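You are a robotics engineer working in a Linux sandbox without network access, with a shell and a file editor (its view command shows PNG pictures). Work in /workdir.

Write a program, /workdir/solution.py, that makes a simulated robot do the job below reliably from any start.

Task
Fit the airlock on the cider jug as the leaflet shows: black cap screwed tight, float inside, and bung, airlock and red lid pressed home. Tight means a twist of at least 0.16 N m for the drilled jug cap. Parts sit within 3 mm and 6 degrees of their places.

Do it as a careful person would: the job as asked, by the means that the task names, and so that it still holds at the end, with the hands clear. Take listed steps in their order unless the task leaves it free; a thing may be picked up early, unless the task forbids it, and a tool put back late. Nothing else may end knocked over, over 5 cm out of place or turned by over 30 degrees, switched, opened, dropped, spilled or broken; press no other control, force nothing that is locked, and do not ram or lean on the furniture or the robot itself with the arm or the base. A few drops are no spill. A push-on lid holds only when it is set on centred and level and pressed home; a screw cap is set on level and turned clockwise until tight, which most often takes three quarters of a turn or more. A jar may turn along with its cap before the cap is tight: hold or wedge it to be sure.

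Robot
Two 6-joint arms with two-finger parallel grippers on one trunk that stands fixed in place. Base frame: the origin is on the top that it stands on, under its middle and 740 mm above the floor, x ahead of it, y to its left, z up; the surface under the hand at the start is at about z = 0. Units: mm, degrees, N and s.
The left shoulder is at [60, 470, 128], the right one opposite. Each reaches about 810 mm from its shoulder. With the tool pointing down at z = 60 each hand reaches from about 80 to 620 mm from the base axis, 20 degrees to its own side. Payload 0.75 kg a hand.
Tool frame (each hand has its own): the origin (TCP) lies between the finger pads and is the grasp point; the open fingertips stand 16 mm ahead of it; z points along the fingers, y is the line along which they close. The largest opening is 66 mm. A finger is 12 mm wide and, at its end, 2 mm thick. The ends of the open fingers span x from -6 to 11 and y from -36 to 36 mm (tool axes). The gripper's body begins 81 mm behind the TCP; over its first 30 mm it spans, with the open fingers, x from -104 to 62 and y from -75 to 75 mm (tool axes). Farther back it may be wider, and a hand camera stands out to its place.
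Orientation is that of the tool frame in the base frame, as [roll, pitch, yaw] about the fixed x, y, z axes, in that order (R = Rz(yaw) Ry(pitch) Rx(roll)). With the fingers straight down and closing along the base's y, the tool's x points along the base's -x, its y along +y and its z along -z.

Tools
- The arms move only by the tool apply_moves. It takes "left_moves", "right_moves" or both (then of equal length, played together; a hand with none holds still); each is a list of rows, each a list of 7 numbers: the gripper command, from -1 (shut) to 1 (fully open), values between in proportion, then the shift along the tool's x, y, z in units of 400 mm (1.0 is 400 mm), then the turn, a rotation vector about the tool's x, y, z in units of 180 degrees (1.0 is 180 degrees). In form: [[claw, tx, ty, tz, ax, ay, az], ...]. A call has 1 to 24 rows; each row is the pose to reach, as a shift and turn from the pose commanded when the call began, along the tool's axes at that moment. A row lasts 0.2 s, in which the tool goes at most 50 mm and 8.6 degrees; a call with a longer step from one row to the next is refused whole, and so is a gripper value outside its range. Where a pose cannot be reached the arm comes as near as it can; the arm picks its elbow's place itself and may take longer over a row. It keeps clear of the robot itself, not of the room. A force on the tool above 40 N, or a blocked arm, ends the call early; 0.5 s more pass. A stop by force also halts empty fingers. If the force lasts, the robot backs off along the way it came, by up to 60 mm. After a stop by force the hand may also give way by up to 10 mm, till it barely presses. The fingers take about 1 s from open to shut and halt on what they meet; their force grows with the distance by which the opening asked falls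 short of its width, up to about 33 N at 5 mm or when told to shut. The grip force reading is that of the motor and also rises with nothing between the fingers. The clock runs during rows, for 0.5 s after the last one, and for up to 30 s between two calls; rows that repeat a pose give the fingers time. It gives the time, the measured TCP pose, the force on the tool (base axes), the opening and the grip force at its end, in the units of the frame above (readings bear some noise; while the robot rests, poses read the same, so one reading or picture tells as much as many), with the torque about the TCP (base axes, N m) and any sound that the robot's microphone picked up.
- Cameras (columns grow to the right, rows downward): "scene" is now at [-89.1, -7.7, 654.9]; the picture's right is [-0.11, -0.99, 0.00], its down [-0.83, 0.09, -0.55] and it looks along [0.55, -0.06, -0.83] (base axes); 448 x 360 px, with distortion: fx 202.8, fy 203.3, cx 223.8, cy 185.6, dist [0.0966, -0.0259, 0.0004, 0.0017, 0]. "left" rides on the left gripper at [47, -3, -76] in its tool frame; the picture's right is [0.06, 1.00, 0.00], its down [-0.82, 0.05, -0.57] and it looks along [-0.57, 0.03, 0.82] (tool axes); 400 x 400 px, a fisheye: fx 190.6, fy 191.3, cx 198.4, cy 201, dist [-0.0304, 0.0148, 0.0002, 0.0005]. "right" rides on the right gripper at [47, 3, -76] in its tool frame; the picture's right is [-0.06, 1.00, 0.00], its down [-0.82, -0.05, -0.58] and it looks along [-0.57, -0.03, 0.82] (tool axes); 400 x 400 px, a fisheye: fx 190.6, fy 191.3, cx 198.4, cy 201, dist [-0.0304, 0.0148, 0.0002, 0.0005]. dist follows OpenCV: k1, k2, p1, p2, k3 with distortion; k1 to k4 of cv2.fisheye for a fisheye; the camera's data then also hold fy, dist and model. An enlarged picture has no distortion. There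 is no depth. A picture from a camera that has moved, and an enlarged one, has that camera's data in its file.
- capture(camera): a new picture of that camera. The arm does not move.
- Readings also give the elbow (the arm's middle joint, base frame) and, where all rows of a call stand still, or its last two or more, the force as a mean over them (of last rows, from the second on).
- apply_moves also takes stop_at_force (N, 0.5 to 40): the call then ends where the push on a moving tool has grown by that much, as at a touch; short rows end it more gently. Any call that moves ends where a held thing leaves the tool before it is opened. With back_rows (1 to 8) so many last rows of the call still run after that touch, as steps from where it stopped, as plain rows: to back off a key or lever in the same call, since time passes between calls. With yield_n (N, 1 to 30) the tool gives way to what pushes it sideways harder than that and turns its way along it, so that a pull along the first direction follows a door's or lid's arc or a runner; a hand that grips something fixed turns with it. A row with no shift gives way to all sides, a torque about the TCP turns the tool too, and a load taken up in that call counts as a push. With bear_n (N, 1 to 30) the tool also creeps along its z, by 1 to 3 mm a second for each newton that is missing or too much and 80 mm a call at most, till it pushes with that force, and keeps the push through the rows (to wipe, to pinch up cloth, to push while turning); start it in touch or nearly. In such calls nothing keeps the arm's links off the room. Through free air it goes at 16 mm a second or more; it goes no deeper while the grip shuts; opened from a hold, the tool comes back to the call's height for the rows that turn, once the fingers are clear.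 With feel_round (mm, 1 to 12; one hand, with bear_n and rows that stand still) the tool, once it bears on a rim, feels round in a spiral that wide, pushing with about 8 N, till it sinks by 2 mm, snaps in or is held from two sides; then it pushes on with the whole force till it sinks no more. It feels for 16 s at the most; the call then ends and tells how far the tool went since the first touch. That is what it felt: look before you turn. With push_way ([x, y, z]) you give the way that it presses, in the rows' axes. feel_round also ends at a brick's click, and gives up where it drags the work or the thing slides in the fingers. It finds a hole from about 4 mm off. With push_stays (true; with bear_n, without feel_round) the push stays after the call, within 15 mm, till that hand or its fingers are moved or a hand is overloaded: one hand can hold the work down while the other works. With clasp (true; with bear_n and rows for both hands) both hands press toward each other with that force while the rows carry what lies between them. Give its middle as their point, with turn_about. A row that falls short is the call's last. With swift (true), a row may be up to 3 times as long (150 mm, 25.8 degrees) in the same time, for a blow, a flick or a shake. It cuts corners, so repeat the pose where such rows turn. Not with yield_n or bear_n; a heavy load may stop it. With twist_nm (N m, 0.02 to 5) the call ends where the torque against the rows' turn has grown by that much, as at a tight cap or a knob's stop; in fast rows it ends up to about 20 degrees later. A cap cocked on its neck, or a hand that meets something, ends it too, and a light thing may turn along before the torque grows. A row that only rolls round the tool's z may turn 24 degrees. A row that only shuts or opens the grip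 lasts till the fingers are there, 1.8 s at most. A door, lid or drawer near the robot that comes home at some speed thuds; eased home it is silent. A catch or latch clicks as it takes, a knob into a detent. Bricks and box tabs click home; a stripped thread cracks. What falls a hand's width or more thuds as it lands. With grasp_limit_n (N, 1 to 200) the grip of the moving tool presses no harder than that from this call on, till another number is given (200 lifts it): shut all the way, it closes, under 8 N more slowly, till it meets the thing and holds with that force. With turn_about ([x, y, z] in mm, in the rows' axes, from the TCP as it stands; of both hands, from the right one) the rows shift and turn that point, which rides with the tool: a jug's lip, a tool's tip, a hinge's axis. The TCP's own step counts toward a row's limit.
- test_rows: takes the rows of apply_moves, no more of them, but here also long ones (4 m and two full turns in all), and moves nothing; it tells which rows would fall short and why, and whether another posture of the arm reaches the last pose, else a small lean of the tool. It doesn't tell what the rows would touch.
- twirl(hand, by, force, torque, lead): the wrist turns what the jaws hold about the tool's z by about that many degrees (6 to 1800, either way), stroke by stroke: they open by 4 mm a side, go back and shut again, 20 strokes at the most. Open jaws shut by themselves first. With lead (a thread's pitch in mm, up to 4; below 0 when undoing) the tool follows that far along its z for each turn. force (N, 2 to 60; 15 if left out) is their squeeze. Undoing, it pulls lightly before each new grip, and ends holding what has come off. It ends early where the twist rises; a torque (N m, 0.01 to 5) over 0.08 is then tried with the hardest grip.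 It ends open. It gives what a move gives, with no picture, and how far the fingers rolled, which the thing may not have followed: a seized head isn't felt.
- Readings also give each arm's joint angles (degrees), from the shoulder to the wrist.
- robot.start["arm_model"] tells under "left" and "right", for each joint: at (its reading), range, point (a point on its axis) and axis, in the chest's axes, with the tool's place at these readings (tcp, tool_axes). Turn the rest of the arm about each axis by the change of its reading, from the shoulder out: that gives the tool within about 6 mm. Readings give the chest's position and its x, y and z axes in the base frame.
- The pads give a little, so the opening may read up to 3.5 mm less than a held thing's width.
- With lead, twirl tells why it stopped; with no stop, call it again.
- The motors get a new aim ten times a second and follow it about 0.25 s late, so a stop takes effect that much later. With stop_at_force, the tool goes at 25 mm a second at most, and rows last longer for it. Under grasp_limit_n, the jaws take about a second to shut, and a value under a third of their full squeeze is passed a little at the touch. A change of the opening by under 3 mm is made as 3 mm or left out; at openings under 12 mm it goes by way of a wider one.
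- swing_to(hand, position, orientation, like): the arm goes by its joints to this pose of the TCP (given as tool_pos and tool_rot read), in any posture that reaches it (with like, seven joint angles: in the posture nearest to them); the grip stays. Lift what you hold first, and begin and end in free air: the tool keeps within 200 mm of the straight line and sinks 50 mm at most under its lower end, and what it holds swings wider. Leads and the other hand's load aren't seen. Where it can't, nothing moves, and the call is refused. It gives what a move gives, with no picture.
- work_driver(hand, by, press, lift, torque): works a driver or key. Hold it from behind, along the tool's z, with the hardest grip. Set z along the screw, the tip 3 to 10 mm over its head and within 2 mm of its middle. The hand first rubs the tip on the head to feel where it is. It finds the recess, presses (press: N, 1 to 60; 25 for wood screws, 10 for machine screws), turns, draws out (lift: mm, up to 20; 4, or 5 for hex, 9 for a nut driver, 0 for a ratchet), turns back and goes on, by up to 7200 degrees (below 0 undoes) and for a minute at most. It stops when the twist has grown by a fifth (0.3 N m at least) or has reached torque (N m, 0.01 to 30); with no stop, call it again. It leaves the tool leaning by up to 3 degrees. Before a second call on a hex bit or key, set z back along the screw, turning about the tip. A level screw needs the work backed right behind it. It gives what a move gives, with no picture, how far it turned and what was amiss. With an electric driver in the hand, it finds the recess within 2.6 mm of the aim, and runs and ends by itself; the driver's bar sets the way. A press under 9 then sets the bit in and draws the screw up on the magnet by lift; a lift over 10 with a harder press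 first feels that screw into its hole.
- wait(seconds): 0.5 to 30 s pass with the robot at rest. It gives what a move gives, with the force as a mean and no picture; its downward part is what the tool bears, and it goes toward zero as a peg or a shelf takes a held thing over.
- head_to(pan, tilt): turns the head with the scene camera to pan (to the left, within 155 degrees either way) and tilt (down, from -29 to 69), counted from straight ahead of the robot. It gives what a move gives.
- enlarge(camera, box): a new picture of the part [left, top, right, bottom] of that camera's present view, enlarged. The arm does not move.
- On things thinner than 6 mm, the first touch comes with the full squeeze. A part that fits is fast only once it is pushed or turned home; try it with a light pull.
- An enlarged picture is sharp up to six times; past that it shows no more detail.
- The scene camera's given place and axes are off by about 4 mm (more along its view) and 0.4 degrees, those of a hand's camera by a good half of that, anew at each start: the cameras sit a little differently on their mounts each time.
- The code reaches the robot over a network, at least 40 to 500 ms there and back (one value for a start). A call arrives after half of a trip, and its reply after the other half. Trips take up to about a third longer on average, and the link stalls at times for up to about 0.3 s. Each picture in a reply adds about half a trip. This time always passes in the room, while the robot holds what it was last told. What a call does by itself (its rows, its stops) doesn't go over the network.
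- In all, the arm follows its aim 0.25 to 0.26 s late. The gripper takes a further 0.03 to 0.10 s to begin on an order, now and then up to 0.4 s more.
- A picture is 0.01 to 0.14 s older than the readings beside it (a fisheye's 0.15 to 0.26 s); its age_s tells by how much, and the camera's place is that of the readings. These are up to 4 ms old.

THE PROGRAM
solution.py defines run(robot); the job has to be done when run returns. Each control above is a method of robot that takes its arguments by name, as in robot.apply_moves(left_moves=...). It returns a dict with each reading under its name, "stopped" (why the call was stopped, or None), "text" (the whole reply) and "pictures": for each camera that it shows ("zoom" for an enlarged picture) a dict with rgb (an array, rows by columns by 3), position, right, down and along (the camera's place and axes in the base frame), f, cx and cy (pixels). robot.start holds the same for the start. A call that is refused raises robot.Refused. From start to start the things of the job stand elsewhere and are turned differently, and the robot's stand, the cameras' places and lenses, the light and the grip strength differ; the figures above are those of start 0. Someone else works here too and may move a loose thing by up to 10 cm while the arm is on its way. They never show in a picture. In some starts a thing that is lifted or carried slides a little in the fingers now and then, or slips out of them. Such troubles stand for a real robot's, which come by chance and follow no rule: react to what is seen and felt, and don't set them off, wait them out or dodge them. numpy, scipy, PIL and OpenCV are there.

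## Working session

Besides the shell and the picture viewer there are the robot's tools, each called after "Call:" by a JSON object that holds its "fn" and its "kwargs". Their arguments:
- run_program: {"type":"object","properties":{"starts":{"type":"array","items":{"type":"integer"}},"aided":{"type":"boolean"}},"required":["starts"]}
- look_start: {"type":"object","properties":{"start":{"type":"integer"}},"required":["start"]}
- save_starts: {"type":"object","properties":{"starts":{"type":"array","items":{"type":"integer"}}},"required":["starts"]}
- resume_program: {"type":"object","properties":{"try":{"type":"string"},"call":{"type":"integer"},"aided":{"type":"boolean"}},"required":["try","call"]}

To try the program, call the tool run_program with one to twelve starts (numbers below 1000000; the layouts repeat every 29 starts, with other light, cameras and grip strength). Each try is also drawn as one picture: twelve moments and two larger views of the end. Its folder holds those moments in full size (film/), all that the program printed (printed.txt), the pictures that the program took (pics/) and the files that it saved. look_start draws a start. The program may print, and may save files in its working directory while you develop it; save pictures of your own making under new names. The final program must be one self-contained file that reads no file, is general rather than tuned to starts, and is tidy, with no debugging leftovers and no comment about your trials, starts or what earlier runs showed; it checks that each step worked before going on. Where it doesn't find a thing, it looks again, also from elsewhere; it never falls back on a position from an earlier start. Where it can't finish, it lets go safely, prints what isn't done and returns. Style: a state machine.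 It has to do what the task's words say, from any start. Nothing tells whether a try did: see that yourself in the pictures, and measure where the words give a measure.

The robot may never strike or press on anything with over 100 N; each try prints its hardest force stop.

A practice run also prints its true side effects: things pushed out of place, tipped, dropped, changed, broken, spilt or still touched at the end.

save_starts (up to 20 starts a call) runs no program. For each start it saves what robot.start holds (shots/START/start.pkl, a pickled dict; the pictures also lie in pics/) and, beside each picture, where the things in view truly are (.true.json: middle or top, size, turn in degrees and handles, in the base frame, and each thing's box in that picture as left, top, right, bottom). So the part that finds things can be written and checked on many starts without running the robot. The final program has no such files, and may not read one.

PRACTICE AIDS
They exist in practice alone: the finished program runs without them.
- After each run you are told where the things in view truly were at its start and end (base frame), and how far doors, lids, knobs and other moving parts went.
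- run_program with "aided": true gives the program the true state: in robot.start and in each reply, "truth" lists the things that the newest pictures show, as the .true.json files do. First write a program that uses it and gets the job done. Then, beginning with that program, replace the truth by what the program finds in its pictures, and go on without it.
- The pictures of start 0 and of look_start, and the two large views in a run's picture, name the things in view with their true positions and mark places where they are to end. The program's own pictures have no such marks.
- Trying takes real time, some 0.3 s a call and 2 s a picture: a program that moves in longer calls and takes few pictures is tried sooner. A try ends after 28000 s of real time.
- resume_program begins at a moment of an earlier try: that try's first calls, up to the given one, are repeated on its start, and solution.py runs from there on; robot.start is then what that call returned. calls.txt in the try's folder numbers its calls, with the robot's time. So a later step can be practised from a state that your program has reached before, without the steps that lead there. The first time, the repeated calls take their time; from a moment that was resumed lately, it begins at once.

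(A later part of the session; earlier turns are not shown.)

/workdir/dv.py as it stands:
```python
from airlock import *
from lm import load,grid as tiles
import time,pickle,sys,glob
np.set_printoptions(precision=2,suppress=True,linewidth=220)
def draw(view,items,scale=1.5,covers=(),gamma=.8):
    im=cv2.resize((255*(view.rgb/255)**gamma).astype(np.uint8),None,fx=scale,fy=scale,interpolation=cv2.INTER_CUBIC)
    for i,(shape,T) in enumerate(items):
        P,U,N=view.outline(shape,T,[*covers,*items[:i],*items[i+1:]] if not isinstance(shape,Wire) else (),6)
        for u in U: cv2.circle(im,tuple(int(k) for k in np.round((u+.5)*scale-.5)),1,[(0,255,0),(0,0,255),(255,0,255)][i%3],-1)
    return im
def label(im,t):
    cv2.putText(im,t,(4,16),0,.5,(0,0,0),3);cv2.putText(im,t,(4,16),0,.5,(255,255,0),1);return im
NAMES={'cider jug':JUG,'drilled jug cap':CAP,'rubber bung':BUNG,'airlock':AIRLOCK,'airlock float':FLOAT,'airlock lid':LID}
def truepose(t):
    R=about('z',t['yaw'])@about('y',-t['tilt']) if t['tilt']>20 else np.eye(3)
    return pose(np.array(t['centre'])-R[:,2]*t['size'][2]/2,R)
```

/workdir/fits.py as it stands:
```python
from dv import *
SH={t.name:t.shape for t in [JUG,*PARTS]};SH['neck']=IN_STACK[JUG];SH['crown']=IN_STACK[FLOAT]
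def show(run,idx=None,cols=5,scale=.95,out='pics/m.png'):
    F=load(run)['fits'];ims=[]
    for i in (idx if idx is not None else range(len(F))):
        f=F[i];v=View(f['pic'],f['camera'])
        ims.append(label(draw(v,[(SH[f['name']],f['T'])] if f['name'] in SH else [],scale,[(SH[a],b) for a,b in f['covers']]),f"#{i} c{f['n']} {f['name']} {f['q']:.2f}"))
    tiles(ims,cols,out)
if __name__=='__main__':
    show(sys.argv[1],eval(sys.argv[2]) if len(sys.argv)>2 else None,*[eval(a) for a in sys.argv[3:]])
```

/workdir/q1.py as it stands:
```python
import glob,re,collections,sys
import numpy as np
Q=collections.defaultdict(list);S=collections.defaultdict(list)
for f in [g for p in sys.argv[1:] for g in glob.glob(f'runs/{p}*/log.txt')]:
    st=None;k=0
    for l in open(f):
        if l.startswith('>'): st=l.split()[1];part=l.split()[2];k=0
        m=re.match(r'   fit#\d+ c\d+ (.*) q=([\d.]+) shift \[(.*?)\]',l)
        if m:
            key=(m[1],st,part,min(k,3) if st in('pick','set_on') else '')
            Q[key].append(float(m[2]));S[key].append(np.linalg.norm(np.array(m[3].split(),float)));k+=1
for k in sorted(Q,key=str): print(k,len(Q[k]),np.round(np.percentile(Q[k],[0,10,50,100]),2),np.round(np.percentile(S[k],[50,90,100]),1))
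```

View /workdir/pics/m.png

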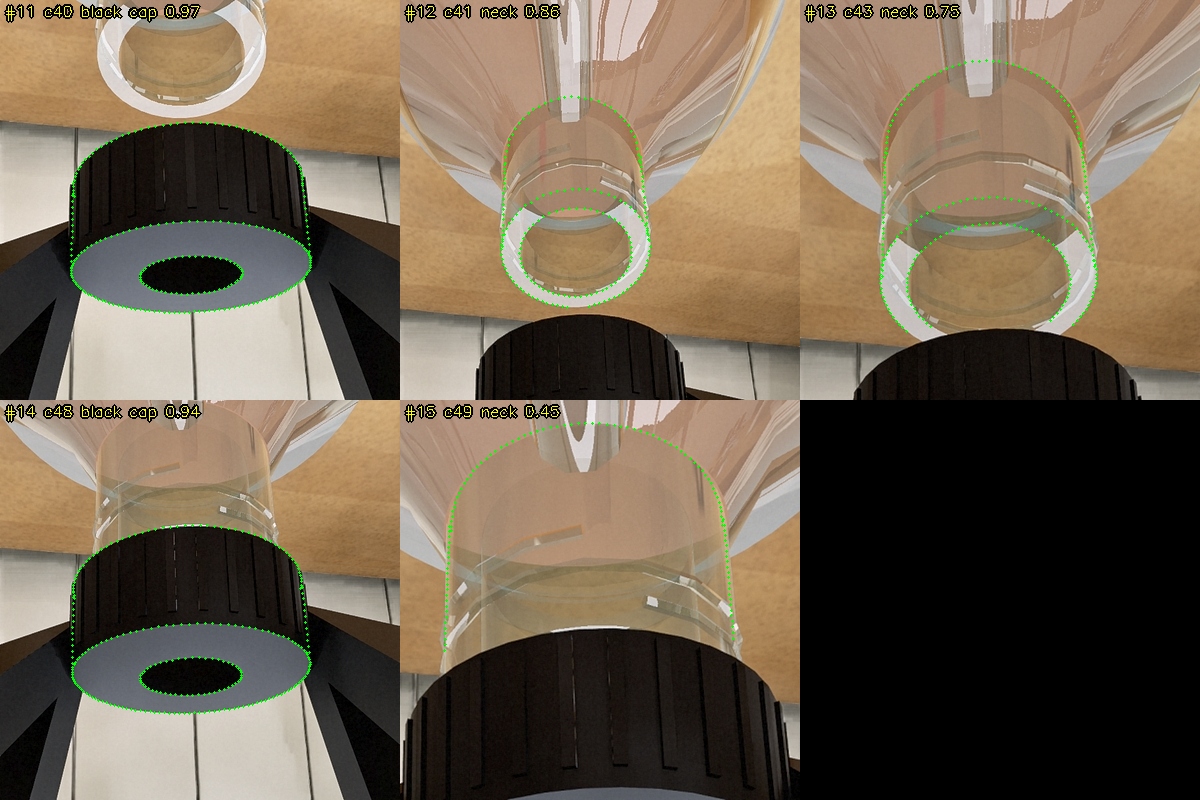

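```bash
cd /workdir && grep -B8 -A2 "TROUBLE" runs/024_start176/log.txt | cut -c1-160; echo; grep -B8 -A2 "TROUBLE" runs/024_start182/log.txt | cut -c1-160; echo; grep -n -A200 "put_down" runs/024_start177/log.txt | grep -v "map#\|watch#" | cut -c1-170 | head -90; python3 q1.py 024 021 023 | grep set_on
```

```text
   watch#18 c246 0.50
   watch#19 c248 0.60
   fit#56 c250 airlock q=0.77 shift [0.1 0.  0.3] tilt [ 1.4  1.1 -0. ]
   fit#57 c251 bung q=0.96 shift [-11.1   7.4  -0.2] tilt [ 4.7 -4.3 -0.4]
> set_on    lock r c251 t301 gap 34.1 F [2.8 9.1 4.2] q [ 80.   2.  86. -38.  44.  48.] off [13.  -6.2 46. ]
   fit#58 c253 bung q=0.96 shift [-1.4  0.1 -1.4] tilt [ 4.4 -3.8 -0.3]
   fit#59 c259 airlock q=0.77 shift [-0.1 -0.1 -0.1] tilt [ 0.1  0.3 -0. ]
   fit#60 c260 bung q=0.23 shift [ 0.1 -0.8  0.3] tilt [ 2.3 -0.9 -0.1]
   TROUBLE set_on c260: Trouble('the bung is not where it was')
> back_off  lock r c260 t308 gap 34.1 F [ 0.2 -0.1 -5.3] q [ 82.   0.  94. -46.  39.  59.] off [-2.5 -1.1 23.3]
> survey    lock r c262 t312 gap 34.1 F [-1.4 -9.1 -7.1] q [ 82.   1.  81. -37.  47.  47.] off [-1.8  0.1 85.2]

   watch#5 c39 0.31
   watch#6 c41 0.28
   fit#11 c43 black cap q=0.94 shift [ 0.  -0.1 -0. ] tilt [ 0.  0. -0.]
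   fit#12 c44 neck q=0.83 shift [ 4.5  4.3 -0.2] tilt [ 0.1  0.2 -0. ]
> set_on     cap r c44 t58 gap 40.8 F [5.2 5.4 3.1] q [ 40.  -8.  96.  12.  63. -23.] off [-3.4 -1.5 43.3]
   fit#13 c49 neck q=0.78 shift [-0.3 -0.4 -0.8] tilt [ 0.1  0.3 -0. ]
   fit#14 c54 black cap q=0.95 shift [-0.  0.  0.] tilt [ 0.1 -0.  -0. ]
   fit#15 c55 neck q=0.49 shift [-0.2 -0.1  1.9] tilt [ 1.1  0.8 -0. ]
   TROUBLE set_on c55: Trouble('the jug is not where it was')
> back_off   cap r c55 t69 gap 40.8 F [ 0.  -1.3  1.5] q [ 40.  -8. 101.  13.  58. -25.] off [-0.2 -0.8 15.8]
> survey     cap r c57 t73 gap 40.8 F [-3.9 -2.9 -4.2] q [ 40.  -8.  95.  12.  63. -23.] off [ 0.  -1.7 45.8]

195:> put_down   lid r c438 t518 gap 40.9 F [-0.9 -0.2 -5.1] q [  -4.    1.  128.   46.   52. -100.] off [ -72.3 -408.8 -228.4]
207-   MOVED c461 airlock lid [317.0, -7.0, 48.0]->[335.0, -2.0, 47.0]
209-   fit#108 c464 red lid q=0.80 shift [-0.2  0.1  0.1] tilt [-0.  -0.2  0. ]
210-> survey     lid r c475 t547 gap 61.9 F [ 0.1  0.7 -4.6] q [ 71.  46.  61. -35.  80. 103.]
214-> plan       lid r c483 t554 gap 61.9 F [2.6 0.4 1.9] q [-29. -34.  95.  -0. 105.   0.]
215-> pick       lid l c483 t554 gap 44.5 F [3.  1.1 4.9] q [ 29. -34.  95.   0. 105.  -1.]
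220-   fit#109 c493 red lid q=0.96 shift [ 7.1  1.2 -1.2] tilt [-0.5  0.1 -0. ]
221-   fit#110 c493 red lid q=0.39 shift [-0.5  0.9 -9.6] tilt [-0.8  8.3 -4.4]
222-   fit#111 c493 red lid q=0.55 shift [ 10.6   1.9 -12.2] tilt [  2.   -8.5 -12.4]
223-   fit#112 c493 red lid q=0.43 shift [  2.8   0.2 -11.8] tilt [ 0.7 -3.1 -0.1]
224-   fit#113 c493 red lid q=0.95 shift [ 7.1  1.2 -1.2] tilt [-0.6  0.1 -0. ]
225-   fit#114 c493 red lid q=0.58 shift [ 10.1   1.8 -11.8] tilt [  0.5   3.7 -12.3]
226-   fit#115 c493 red lid q=0.59 shift [ 2.5 -0.6  1.5] tilt [ 1.4 -1.5  0. ]
227-   fit#116 c493 red lid q=0.95 shift [ 0.1  0.  -0.1] tilt [-0.1  0.  -0. ]
228-   fit#117 c493 red lid q=0.58 shift [-1.6 -0.5 -0.2] tilt [2.1 1.1 0.1]
229-   fit#118 c495 red lid q=0.83 shift [-0.4  1.4  0.3] tilt [-0.2 -0.2 -0. ]
230-   fit#119 c502 red lid q=0.86 shift [ 0.1 -0.4 -0.4] tilt [-0.1 -0.1 -0. ]
231-> carry      lid l c502 t578 gap 41.2 F [ 1.  -0.1 -4.7] q [ -77.   42.   72.   60.   76. -109.] off [ 2.4 -2.8 51.7]
235-   fit#120 c509 red lid q=0.75 shift [ 0.7 -0.9  0.1] tilt [-0.7 -0.4  0. ]
236-   fit#121 c510 airlock q=0.88 shift [-1.5 -1.5  0.8] tilt [-0.1 -0.1 -0. ]
237-> set_on     lid l c510 t585 gap 40.9 F [-2.8  1.8 -5.1] q [-46.  19.  53.  -4.  58.   5.] off [ 2.  -3.1 30.1]
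238-   fit#122 c513 airlock q=0.87 shift [-0.   0.3 -0.1] tilt [-0.  -0.2 -0. ]
239-   fit#123 c518 red lid q=0.77 shift [ 0.  0. -0.] tilt [ 0.  0. -0.]
240-   fit#124 c519 airlock q=0.76 shift [-0.1  0.2  0.4] tilt [-0.1 -0.1 -0. ]
241-   fit#125 c530 airlock q=0.89 shift [ 0.4 -0.3 -0.3] tilt [ 0.  -0.2 -0. ]
242-   fit#126 c535 red lid q=0.80 shift [-0.   0.1  0. ] tilt [ 0.4 -0.6 -0. ]
243-   fit#127 c536 airlock q=0.73 shift [-0.4  0.3  0.2] tilt [-0.1 -0.  -0. ]
244-   fit#128 c553 airlock q=0.88 shift [ 0.2  0.3 -0.4] tilt [ 0.1 -0.2 -0. ]
245-   fit#129 c556 red lid q=0.81 shift [-0. -0.  0.] tilt [ 0.  -0.2 -0. ]
246-   fit#130 c557 airlock q=0.73 shift [-0.  -0.2  0.5] tilt [-0.  -0.1 -0. ]
247-   fit#131 c570 airlock q=0.86 shift [ 0.6 -0.1  0.4] tilt [-0.2  0.1 -0. ]
248-   fit#132 c577 red lid q=0.82 shift [-0.1  0.1  0. ] tilt [ 0.5 -0.7 -0. ]
249-   fit#133 c578 airlock q=0.72 shift [-0.6  0.3 -0.3] tilt [-0.1  0.  -0. ]
250-   fit#134 c591 airlock q=0.89 shift [ 0.5  0.2 -0.3] tilt [ 0.1 -0.1 -0. ]
251-   fit#135 c598 red lid q=0.81 shift [ 0. -0.  0.] tilt [-0.1 -0.   0. ]
252-   fit#136 c599 airlock q=0.73 shift [-0.4 -0.1  0.1] tilt [-0.1  0.1 -0. ]
253-   fit#137 c613 airlock q=0.86 shift [ 0.3 -0.4 -0.1] tilt [ 0.1 -0.2 -0. ]
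254-   fit#138 c618 red lid q=0.81 shift [-0.1  0.1  0. ] tilt [ 0.3 -0.5 -0. ]
255-   fit#139 c619 airlock q=0.72 shift [-0.4  0.4 -0. ] tilt [ 0.  -0.1 -0. ]
256-   TROUBLE set_on c628: Trouble('the red lid does not go in')
257-> back_off   lid l c628 t695 gap 40.9 F [-7.6  8.3 -7.2] q [-46.  15.  63.  -5.  48.   6.] off [-0.8 -2.3 16.2]
258-> survey     lid l c630 t697 gap 40.9 F [-8.1  9.3 -7.9] q [-47.  17.  55.  -4.  54.   5.] off [-0.  -2.7 39.7]
261-> plan       lid l c638 t703 gap 40.6 F [ 3.8 -0.8  5.5] q [ 29. -35.  95.  -0. 105.  -1.] off [-242.8  532.2   26.5]
262-> carry      lid l c638 t703 gap 40.6 F [ 3.8 -0.8  5.5] q [ 29. -35.  95.  -0. 105.  -1.] off [-242.8  532.2   26.5]
263-   fit#140 c640 red lid q=0.67 shift [ 1.1 -0.8 -5.5] tilt [-7.   2.7 -0.5]
264-   fit#141 c641 airlock q=0.87 shift [-0.3 -0.1  0.2] tilt [ 0.1 -0.1 -0. ]
265-> set_on     lid l c641 t711 gap 40.3 F [-8.   9.5 -6.9] q [-46.  16.  57.  -5.  53.   5.] off [ 2.8  1.  34.8]
266-   fit#142 c644 airlock q=0.91 shift [ 0.1 -0.1  1.1] tilt [-0. -0. -0.]
267-   fit#143 c650 red lid q=0.80 shift [-0.6  0.6  1.4] tilt [-2.6  2.1 -0.1]
268-   fit#144 c651 airlock q=0.81 shift [-0.1  0.5 -1. ] tilt [-0.3  0.3 -0. ]
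269-> press      lid l c666 t736 gap 40.3 F [ 4.6 -5.4  3.4] q [-45.  22.  49.  -8.  65.   4.] off [-0.3 -0.2  2.2]
270-   !! call 669 heard snap
271-> inspect    lid l c672 t742 gap 61.6 F [-11.   10.5  -9.9] q [-45.  27.  38.  -7.  74.   3.]
272-   fit#145 c674 red lid q=0.89 shift [ 0.4 -0.4  0.8] tilt [ 0.2 -0.  -0. ]
273-   proud 1.0
274-> plan       lid l c674 t744 gap 61.6 F [-5.2  6.8 -8.1] q [-45.  27.  35.  -7.  75.   3.]
275-> finish     lid l c674 t744 gap 61.6 F [-5.2  6.8 -8.1] q [-45.  27.  35.  -7.  75.   3.]
('airlock', 'set_on', 'lid', 0) 19 [0.86 0.87 0.89 0.92] [0.5 0.8 1.1]
('airlock', 'set_on', 'lid', 2) 19 [0.76 0.81 0.83 0.87] [0.5 0.9 1.1]
('airlock', 'set_on', 'lid', 3) 20 [0.72 0.73 0.86 0.92] [0.5 0.7 0.8]
('airlock', 'set_on', 'loat', 0) 18 [0.89 0.9  0.94 0.97] [0.5 0.9 1.6]
('airlock', 'set_on', 'loat', 2) 18 [0.83 0.88 0.92 0.95] [0.5 0.8 1.1]
('airlock', 'set_on', 'lock', 1) 19 [0.65 0.67 0.73 0.89] [0.2 0.5 2.6]
('airlock', 'set_on', 'lock', 2) 2 [0.65 0.65 0.65 0.65] [0.2 0.3 0.3]
('airlock', 'set_on', 'lock', 3) 16 [0.36 0.44 0.68 0.82] [1.3 8.6 9.9]
('black cap', 'set_on', 'bung', 0) 19 [0.86 0.86 0.88 0.96] [0.4 0.7 2. ]
('black cap', 'set_on', 'bung', 2) 18 [0.79 0.81 0.86 0.94] [0.4 0.6 0.8]
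('black cap', 'set_on', 'bung', 3) 19 [0.71 0.8  0.87 0.97] [0.4 1.  1.4]
('black cap', 'set_on', 'cap', 1) 22 [0.89 0.9  0.94 0.97] [0.  0.3 2.9]
('black cap', 'set_on', 'cap', 3) 3 [0.88 0.89 0.94 0.97] [0.  0.3 0.4]
('bung', 'set_on', 'bung', 1) 19 [0.64 0.71 0.75 0.81] [0.3 2.1 2.3]
('bung', 'set_on', 'bung', 2) 1 [0.63 0.63 0.63 0.63] [0.3 0.3 0.3]
('bung', 'set_on', 'bung', 3) 13 [0.3  0.46 0.71 0.84] [ 0.1  7.7 10.4]
('bung', 'set_on', 'lock', 0) 19 [0.87 0.9  0.94 0.97] [0.6 2.  2.2]
('bung', 'set_on', 'lock', 2) 17 [0.23 0.8  0.86 0.95] [0.5 1.1 1.8]
('bung', 'set_on', 'lock', 3) 18 [0.83 0.86 0.89 0.95] [0.5 0.8 0.9]
('float', 'set_on', 'loat', 1) 18 [0.7  0.73 0.84 0.93] [0.1 0.5 0.7]
('neck', 'set_on', 'cap', 0) 22 [0.65 0.66 0.72 0.78] [0.5 0.9 1.4]
('neck', 'set_on', 'cap', 2) 22 [0.45 0.55 0.65 0.78] [0.7 1.9 2. ]
('neck', 'set_on', 'cap', 3) 6 [0.55 0.62 0.69 0.76] [0.6 1.  1.3]
('red lid', 'set_on', 'lid', 1) 19 [0.73 0.75 0.81 0.87] [0.1 0.4 1.6]
('red lid', 'set_on', 'lid', 3) 10 [0.79 0.8  0.81 0.85] [0.  0.5 0.8]
```

```bash
cd /workdir && python3 fits.py runs/024_start176 "[56,57,58,59,60]" 5 .8 && cp pics/m.png pics/m176.png; python3 tr.py runs/024_start177 510 560 | cut -c1-200;  python3 tr.py runs/024_start177 640 670 | cut -c1-200; cat tr.py
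```

```text
510 enlarge {'camera': 'left', 'box': [146, 35, 295, 163]}
511 apply l t586.5 2 last [ 3.6  0.  -2.4] [ 0.4 -0.3 -0.5] gap 40.9 pos [457.9, 34.0, 362.4] q [46.5 18.1 53.9  3.8 56.9 -4.7] F [9.3, -11.4, 7.7]
512 apply l t587.5 2 last [-1.6  1.9 -1.7] [-0.1 -0.6 -0.1] gap 40.9 pos [458.2, 34.6, 365.7] q [46.4 17.6 54.4  4.  56.2 -4.9] F [9.5, -10.9, 7.9]
513 enlarge {'camera': 'left', 'box': [167, 33, 265, 134]}
514 apply l t589.2 3 last [17.2  0.4 12.3] [0.  0.2 0. ] gap 40.9 pos [458.8, 36.5, 344.3] q [46.3 15.9 61.1  4.2 51.1 -5.1] F [8.7, -11.2, 6.0]
515 apply l t590.2 2 last [ 2.7 -0.3 10.4] [0.3 1.  0.3] gap 40.9 pos [459.6, 35.2, 343.2] q [46.1 16.6 60.1  5.1 52.  -6.1] F [-10.3, 8.0, -7.5]
516 apply l t591.2 2 last [-2.2 -6.7 -8.3] [ 0.1 -0.6  0.1] gap 40.9 pos [459.3, 34.8, 342.4] q [46.3 16.5 60.3  4.3 51.7 -5.9] F [10.7, -10.2, 6.4]
517 apply l t592.2 2 last [-1.3 -0.5 -1.9] [ 0.2 -0.3 -0.6] gap 40.9 pos [458.5, 34.5, 343.7] q [46.3 16.4 60.4  4.6 51.7 -5.7] F [7.4, -7.7, 3.2]
518 enlarge {'camera': 'left', 'box': [139, 112, 267, 201]}
519 enlarge {'camera': 'left', 'box': [173, 32, 251, 155]}
520 apply l t593.8 2 last [ 1.6  0.5 -0.2] [-0.2 -0.1  0.1] gap 40.9 pos [458.7, 36.5, 344.0] q [46.3 16.  61.1  4.  51.2 -4.9] F [10.1, -8.9, 5.3]
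521 apply l t594.8 2 last [11.  -0.1 17.5] [0.4 1.7 0.4] gap 40.9 pos [459.2, 34.4, 341.0] q [46.3 16.2 61.3  4.5 50.7 -5.4] F [0.7, 0.3, 4.2]
522 apply l t595.8 2 last [-15.5  -0.3 -19.5] [-0.1 -2.1  0.4] gap 40.9 pos [458.4, 34.4, 342.9] q [46.3 16.2 60.9  4.7 51.2 -5.7] F [-1.1, 0.9, -5.1]
523 apply l t596.8 2 last [5.5 1.7 2.8] [-0.4  0.7  0.2] gap 40.9 pos [457.9, 34.9, 342.8] q [46.3 16.  61.2  4.7 51.  -6.2] F [8.6, -9.8, 4.7]
524 apply l t597.8 2 last [1.7 0.9 1.3] [-0.2 -0.  -0.4] gap 40.9 pos [459.5, 36.7, 342.0] q [46.3 16.  61.3  3.8 51.  -5.6] F [8.2, -7.7, 5.2]
525 apply l t598.8 2 last [ 1.4 -1.5  1.6] [ 0.6 -0.1 -0.3] gap 40.9 pos [457.9, 34.9, 340.3] q [46.3 15.8 62.1  4.9 50.3 -5.8] F [8.7, -8.5, 6.0]
526 apply l t599.8 2 last [1.6 2.  1.2] [-0.5  0.2  0.4] gap 40.9 pos [458.2, 35.4, 340.2] q [46.3 15.8 62.2  4.6 50.2 -5.9] F [7.5, -7.6, 4.6]
527 apply l t600.9 2 last [1.4 0.3 1.4] [ 0.   0.2 -0. ] gap 40.9 pos [458.3, 35.3, 340.1] q [46.3 15.7 62.4  4.6 49.9 -5.9] F [7.2, -9.1, 7.3]
528 apply l t601.9 2 last [-7.9  1.1  0.9] [-0.1  0.5 -0.4] gap 40.9 pos [459.9, 35.6, 346.7] q [46.3 16.6 59.5  3.9 52.4 -5.3] F [-6.9, 9.2, -7.7]
529 apply l t603.1 3 last [-12.6   0.  -10.2] [ 0.3 -0.  -0.5] gap 40.9 pos [459.1, 35.1, 363.6] q [46.3 18.  54.   4.2 56.8 -5. ] F [-8.6, 9.5, -8.6]
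530 enlarge {'camera': 'left', 'box': [165, 33, 264, 137]}
531 apply l t604.9 3 last [12.5 -0.3  4.6] [-0.1 -0.9  0.6] gap 40.9 pos [459.3, 34.4, 343.6] q [46.3 16.5 60.2  4.6 51.7 -5.3] F [9.6, -10.9, 6.4]
532 apply l t605.9 2 last [-0.5  0.2 -1.2] [-0.1 -0.2  0.4] gap 40.9 pos [459.3, 34.6, 344.1] q [46.3 16.3 60.7  4.6 51.1 -6.1] F [9.9, -11.3, 6.6]
533 apply l t606.9 2 last [-5.8  0.1 -5.1] [-0.  -0.4 -0.6] gap 40.9 pos [458.5, 34.7, 345.8] q [46.3 16.3 60.3  4.7 51.7 -5.7] F [0.2, 0.2, -5.2]
534 apply l t607.9 2 last [6.2 1.  4. ] [-0.2  0.8  0.2] gap 40.9 pos [458.9, 35.9, 345.3] q [46.3 16.3 60.3  4.3 51.9 -5.5] F [8.0, -8.3, 4.2]
535 enlarge {'camera': 'left', 'box': [139, 112, 268, 201]}
536 enlarge {'camera': 'left', 'box': [172, 32, 248, 153]}
537 apply l t609.5 2 last [ 2.1 -1.7  1.5] [ 0.4 -0.9  0.1] gap 40.9 pos [458.9, 35.8, 343.0] q [46.3 15.5 62.4  4.6 49.6 -5.5] F [10.1, -9.6, 6.0]
538 apply l t610.5 2 last [-6.8 -0.8 -4.8] [ 0.2 -0.7  0.3] gap 40.9 pos [457.2, 35.6, 346.3] q [46.3 15.5 61.7  4.9 50.3 -5.9] F [-1.9, 1.2, -5.6]
539 apply l t611.5 2 last [15.8  1.2 19. ] [ 0.   2.2 -0. ] gap 40.9 pos [459.0, 33.2, 341.0] q [46.3 15.9 62.3  5.1 49.4 -6.3] F [-1.5, 0.0, 3.2]
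540 apply l t612.5 2 last [ -5.8   1.4 -12.7] [-0.5 -0.8 -0.5] gap 40.9 pos [457.7, 35.6, 339.8] q [46.2 15.7 62.2  5.  50.4 -6.4] F [2.3, -2.2, -2.2]
541 apply l t613.5 2 last [-2.8  0.4 -1.2] [-0.2 -0.7 -0.3] gap 40.9 pos [460.1, 35.7, 341.8] q [46.3 15.7 62.3  4.2 49.5 -5.3] F [8.3, -9.0, 5.7]
542 apply l t614.5 2 last [ 1.4 -1.7 -1.1] [0.5 0.5 0.4] gap 40.9 pos [457.6, 36.1, 339.9] q [46.3 15.7 62.3  4.8 50.3 -5.8] F [1.2, -3.4, -1.4]
543 apply l t615.5 2 last [-10.3   0.2  -5.1] [-0.1 -1.8  0.2] gap 40.9 pos [458.0, 34.5, 346.5] q [46.3 15.6 61.7  5.1 50.  -5.8] F [0.8, -0.5, -3.3]
544 apply l t616.6 2 last [7.  1.3 4.1] [-0.3  0.9  0.3] gap 40.9 pos [458.4, 34.0, 347.8] q [46.3 15.6 61.7  5.1 49.6 -6.1] F [7.6, -9.2, 5.8]
545 apply l t617.6 2 last [3.  1.3 9.4] [-0.1  1.4 -0.5] gap 40.9 pos [460.0, 35.0, 344.2] q [46.3 16.2 60.8  4.4 50.9 -5.9] F [-8.5, 9.3, -7.6]
546 apply l t618.6 2 last [ 0.4 -1.3 -6.2] [ 0.3 -0.8 -0.3] gap 40.9 pos [460.3, 35.0, 340.4] q [46.2 15.8 62.4  4.5 49.4 -5.7] F [10.2, -10.6, 5.5]
547 apply l t619.6 2 last [ 2.4 -1.2  0.5] [ 0.3 -0.   0.2] gap 40.9 pos [458.7, 35.3, 340.4] q [46.2 15.4 63.1  5.2 48.9 -5.7] F [8.4, -10.6, 6.3]
548 apply l t620.6 2 last [1.7 0.8 1.1] [-0.4  0.2  0.8] gap 40.9 pos [458.8, 35.9, 340.6] q [46.2 15.3 63.3  5.  48.7 -6.4] F [4.9, -6.0, 2.5]
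549 apply l t621.6 2 last [-6.8  0.1  2.9] [ 0.   0.6 -0.7] gap 40.9 pos [460.7, 35.5, 346.1] q [46.2 16.4 60.1  4.4 51.6 -5.8] F [-8.8, 8.9, -7.0]
550 apply l t622.8 3 last [-12.6  -4.9  -9.5] [0.3 0.  0. ] gap 40.9 pos [459.3, 34.9, 362.7] q [46.3 17.4 55.4  4.  55.1 -4.9] F [-8.0, 8.1, -8.1]
551 apply l t623.8 2 last [-2.3  4.1 -9. ] [-0.2 -0.8 -0. ] gap 40.9 pos [458.0, 34.3, 362.8] q [46.4 17.4 55.4  4.4 55.3 -4.9] F [5.0, -8.1, 3.4]
552 apply l t624.8 2 last [-1.3  1.4 -1.6] [-0.1 -0.5  0.2] gap 40.9 pos [458.2, 34.1, 365.1] q [46.3 17.  56.   4.5 54.3 -5.2] F [8.5, -9.2, 6.8]
553 enlarge {'camera': 'left', 'box': [167, 33, 268, 134]}
554 apply l t626.4 3 last [17.1  0.1 11.5] [0.  0.4 0.1] gap 40.9 pos [458.1, 35.1, 344.9] q [46.3 15.8 61.4  4.6 50.6 -5.9] F [8.3, -11.3, 6.1]
555 apply l t627.4 2 last [0.3 0.7 0.5] [ 0.  -0.2 -0.2] gap 40.9 pos [458.3, 35.3, 344.7] q [46.3 15.8 61.5  4.7 50.5 -6. ] F [5.6, -7.7, 4.4]
556 enlarge {'camera': 'left', 'box': [139, 112, 268, 202]}
557 enlarge {'camera': 'left', 'box': [172, 32, 250, 153]}
558 apply l t629.0 2 last [ 1.1 -0.2  2.4] [ 0.  -0.2 -0.7] gap 40.9 pos [459.1, 33.8, 342.0] q [46.3 15.6 62.6  5.  48.9 -6. ] F [9.2, -10.4, 5.4]
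559 apply l t630.0 2 last [ 1.9  1.1 10.1] [0.  1.1 0. ] gap 40.9 pos [460.6, 33.8, 340.9] q [46.2 16.2 61.7  5.  49.8 -5.9] F [-7.9, 8.0, -6.6]
560 apply l t631.0 2 last [-2.  -8.1 -8.2] [ 0.3 -0.6  0.8] gap 40.9 pos [460.4, 34.1, 340.5] q [46.3 16.2 61.7  4.5 50.  -5.6] F [2.9, -2.4, -1.3]
640 enlarge {'camera': 'left', 'box': [138, 113, 268, 202]}
641 enlarge {'camera': 'left', 'box': [144, 36, 290, 148]}
642 apply l t713.1 2 last [1.  3.5 3.6] [ 2.   6.9 -3.4] gap 40.3 pos [460.1, 33.8, 368.6] q [45.3 23.1 42.8  7.2 67.2 -3.9] F [-10.2, 10.1, -9.4]
643 apply l t714.1 2 last [ -5.8   0.4 -14.7] [-0.4 -1.2 -0.2] gap 40.3 pos [458.9, 35.5, 370.9] q [45.2 23.1 42.   7.  68.3 -3.3] F [-1.1, 1.7, -6.0]
644 enlarge {'camera': 'left', 'box': [172, 32, 270, 134]}
645 apply l t715.7 3 last [14.1  0.7 13. ] [ 0.3 -0.4  0.6] gap 40.3 pos [459.3, 35.2, 356.1] q [45.2 20.5 49.7  7.5 62.4 -4.2] F [10.6, -12.2, 8.3]
646 apply l t716.7 2 last [3.  1.  2.4] [-0.1  0.4  0.1] gap 40.3 pos [460.0, 35.8, 353.0] q [45.1 20.2 50.9  7.6 61.5 -4.7] F [9.8, -11.5, 7.9]
647 apply l t717.8 2 last [ 2.9  1.1 11.8] [ 0.   1.1 -0.5] gap 40.3 pos [461.1, 35.4, 350.1] q [45.1 20.8 50.   7.4 62.4 -4.6] F [-9.2, 9.3, -7.7]
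648 apply l t718.8 2 last [-1.9 -1.7 -9.2] [ 0.  -0.7 -0. ] gap 40.3 pos [461.4, 35.2, 350.2] q [45.1 20.9 50.   7.5 62.3 -4.5] F [11.3, -11.0, 7.4]
649 apply l t719.8 2 last [-0.4 -1.  -2.5] [ 0.1 -0.2  0.1] gap 40.3 pos [460.5, 36.1, 352.0] q [45.1 20.6 50.2  7.4 62.2 -4.4] F [9.1, -8.6, 4.6]
650 enlarge {'camera': 'left', 'box': [141, 100, 269, 195]}
651 enlarge {'camera': 'left', 'box': [173, 32, 254, 150]}
652 apply l t721.3 2 last [ 5.1  1.8 14.8] [ 0.4  4.1 -0.5] gap 40.3 pos [460.4, 34.0, 347.2] q [45.1 24.1 43.8  7.5 68.7 -4.2] F [-10.4, 9.8, -8.3]
653 apply l t722.3 2 last [-2.8  0.4 -9.8] [ 0.  -1.  -0.5] gap 40.3 pos [460.8, 34.4, 347.2] q [45.  24.  43.9  7.6 68.6 -3.6] F [10.0, -10.9, 7.3]
654 apply l t723.3 2 last [-0.1  0.8 -1.7] [-0.1 -0.3  0.5] gap 40.3 pos [461.9, 35.8, 347.7] q [44.8 23.5 44.8  7.8 67.8 -3.9] F [9.9, -11.3, 5.7]
655 apply l t724.4 2 last [-5.5 -8.3 -7.6] [ 0.2 -0.6  0.7] gap 40.3 pos [459.7, 36.6, 354.0] q [45.  23.5 43.6  7.4 68.8 -3.6] F [5.6, -5.3, 0.1]
656 apply l t725.4 2 last [3.6 0.4 5.4] [0.2 0.4 0. ] gap 40.3 pos [459.3, 36.0, 355.4] q [45.  23.2 44.1  7.6 68.1 -3.6] F [9.7, -9.1, 7.6]
657 apply l t726.4 2 last [11.3  7.  20.3] [-0.2  2.3 -0.4] gap 40.6 pos [461.2, 34.2, 346.0] q [45.  23.7 44.9  7.6 67.7 -3.8] F [1.8, -3.8, 9.3]
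658 apply l t727.4 2 last [-11.9  -1.7 -21.7] [-0.1 -2.3  0.4] gap 40.3 pos [460.1, 35.1, 349.4] q [44.9 23.7 44.1  7.8 68.5 -4.3] F [3.0, -2.3, -0.7]
659 apply l t728.4 2 last [4.4 1.9 3.8] [-0.4  0.5 -0.6] gap 40.3 pos [461.8, 36.9, 347.5] q [44.9 23.5 44.9  7.3 68.  -3.9] F [11.5, -11.4, 8.2]
660 apply l t729.4 2 last [ 1.4 -1.4  1.7] [ 0.4 -0.1  0.2] gap 40.3 pos [461.6, 36.6, 347.2] q [44.9 22.9 46.   7.4 66.9 -3.9] F [11.4, -11.0, 8.2]
661 apply l t730.5 2 last [ 3.   0.2 11.3] [ 0.3  1.  -0. ] gap 40.3 pos [461.2, 34.9, 343.6] q [44.9 23.5 45.5  7.9 67.4 -4. ] F [-9.0, 8.5, -7.8]
662 apply l t731.5 2 last [ 0.7 -0.7 -6.9] [-0.1 -0.7  0.2] gap 40.3 pos [461.2, 35.1, 340.8] q [44.9 23.3 46.4  8.  66.9 -4. ] F [10.5, -11.2, 8.6]
663 apply l t732.5 2 last [2.1 0.1 0.9] [-0.1 -0.4  0.2] gap 40.3 pos [461.1, 36.0, 338.6] q [44.8 22.6 47.9  7.9 65.9 -4.1] F [11.1, -12.2, 8.1]
664 apply l t733.5 2 last [ 1.6 -0.4  1.4] [-0.  -0.3  0.3] gap 40.3 pos [460.6, 35.9, 338.0] q [44.9 21.6 50.2  8.1 63.8 -4.9] F [11.3, -11.5, 9.1]
665 apply l t734.5 2 last [ 2.2  1.4 11.1] [-0.1  1.4 -0.6] gap 40.3 pos [461.2, 35.2, 338.4] q [45.  22.4 48.6  7.7 65.1 -4.4] F [-10.6, 10.2, -6.1]
666 apply l t735.6 2 last [-2.  -1.5 -9.6] [ 0.2 -0.7 -0.1] gap 40.3 pos [460.3, 35.5, 338.7] q [45.  22.4 48.5  7.8 65.4 -4.4] F [4.6, -5.4, 3.4]
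667 apply l t736.6 2 last [11.2  1.6 14.4] [-0.   2.3 -0.2] gap 40.3 pos [460.1, 35.2, 337.7] q [44.9 22.2 49.   8.1 64.9 -4.4] F [7.4, -7.1, 11.7]
668 apply l t737.6 2 last [10.6  2.7 15.1] [-0.1  2.2 -0.2] gap 40.3 pos [460.3, 35.2, 337.7] q [44.9 22.2 49.1  8.1 64.8 -4.4] F [3.9, -3.7, 17.7]
669 apply l t738.6 2 last [11.1  2.1 14. ] [-0.1  2.4 -0.2] gap 40.6 pos [460.6, 35.7, 336.7] q [44.9 22.2 49.1  8.  65.  -4.4] F [-6.0, 5.6, 15.3]
670 apply l t740.0 4 last [-21.5  -5.9 -30.6] [ 0.3 -4.7  0.5] gap 40.6 pos [460.2, 35.7, 336.7] q [44.9 22.4 48.5  7.9 65.6 -4.4] F [-0.1, 1.3, 3.2]
from dv import *
r=sys.argv[1];a,b=int(sys.argv[2]),int(sys.argv[3])
L=load(r)['calls']
for n,name,k,rep in L:
    if not a<=n<=b: continue
    s='left' if 'left_moves' in k or k.get('camera')=='left' or k.get('hand')=='left' else 'right'
    if name in('enlarge','capture'): print(n,name,k);continue
    rows=np.array(k.get(s+'_moves',[[0]*7]))
    q=np.array(rep[s+'_joint angles'])
    print(n,name[:5],s[0],f"t{rep['clock']:.1f}",len(rows),'last',(rows[-1,1:4]*400).round(1),(rows[-1,4:]*180).round(1),'gap',rep.get(s+'_opening'),'pos',rep.get(s+'_tool_pos'),'q',q[[0,1,3,4,5,6]],'F',rep[s+'_wrist_force'])
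```

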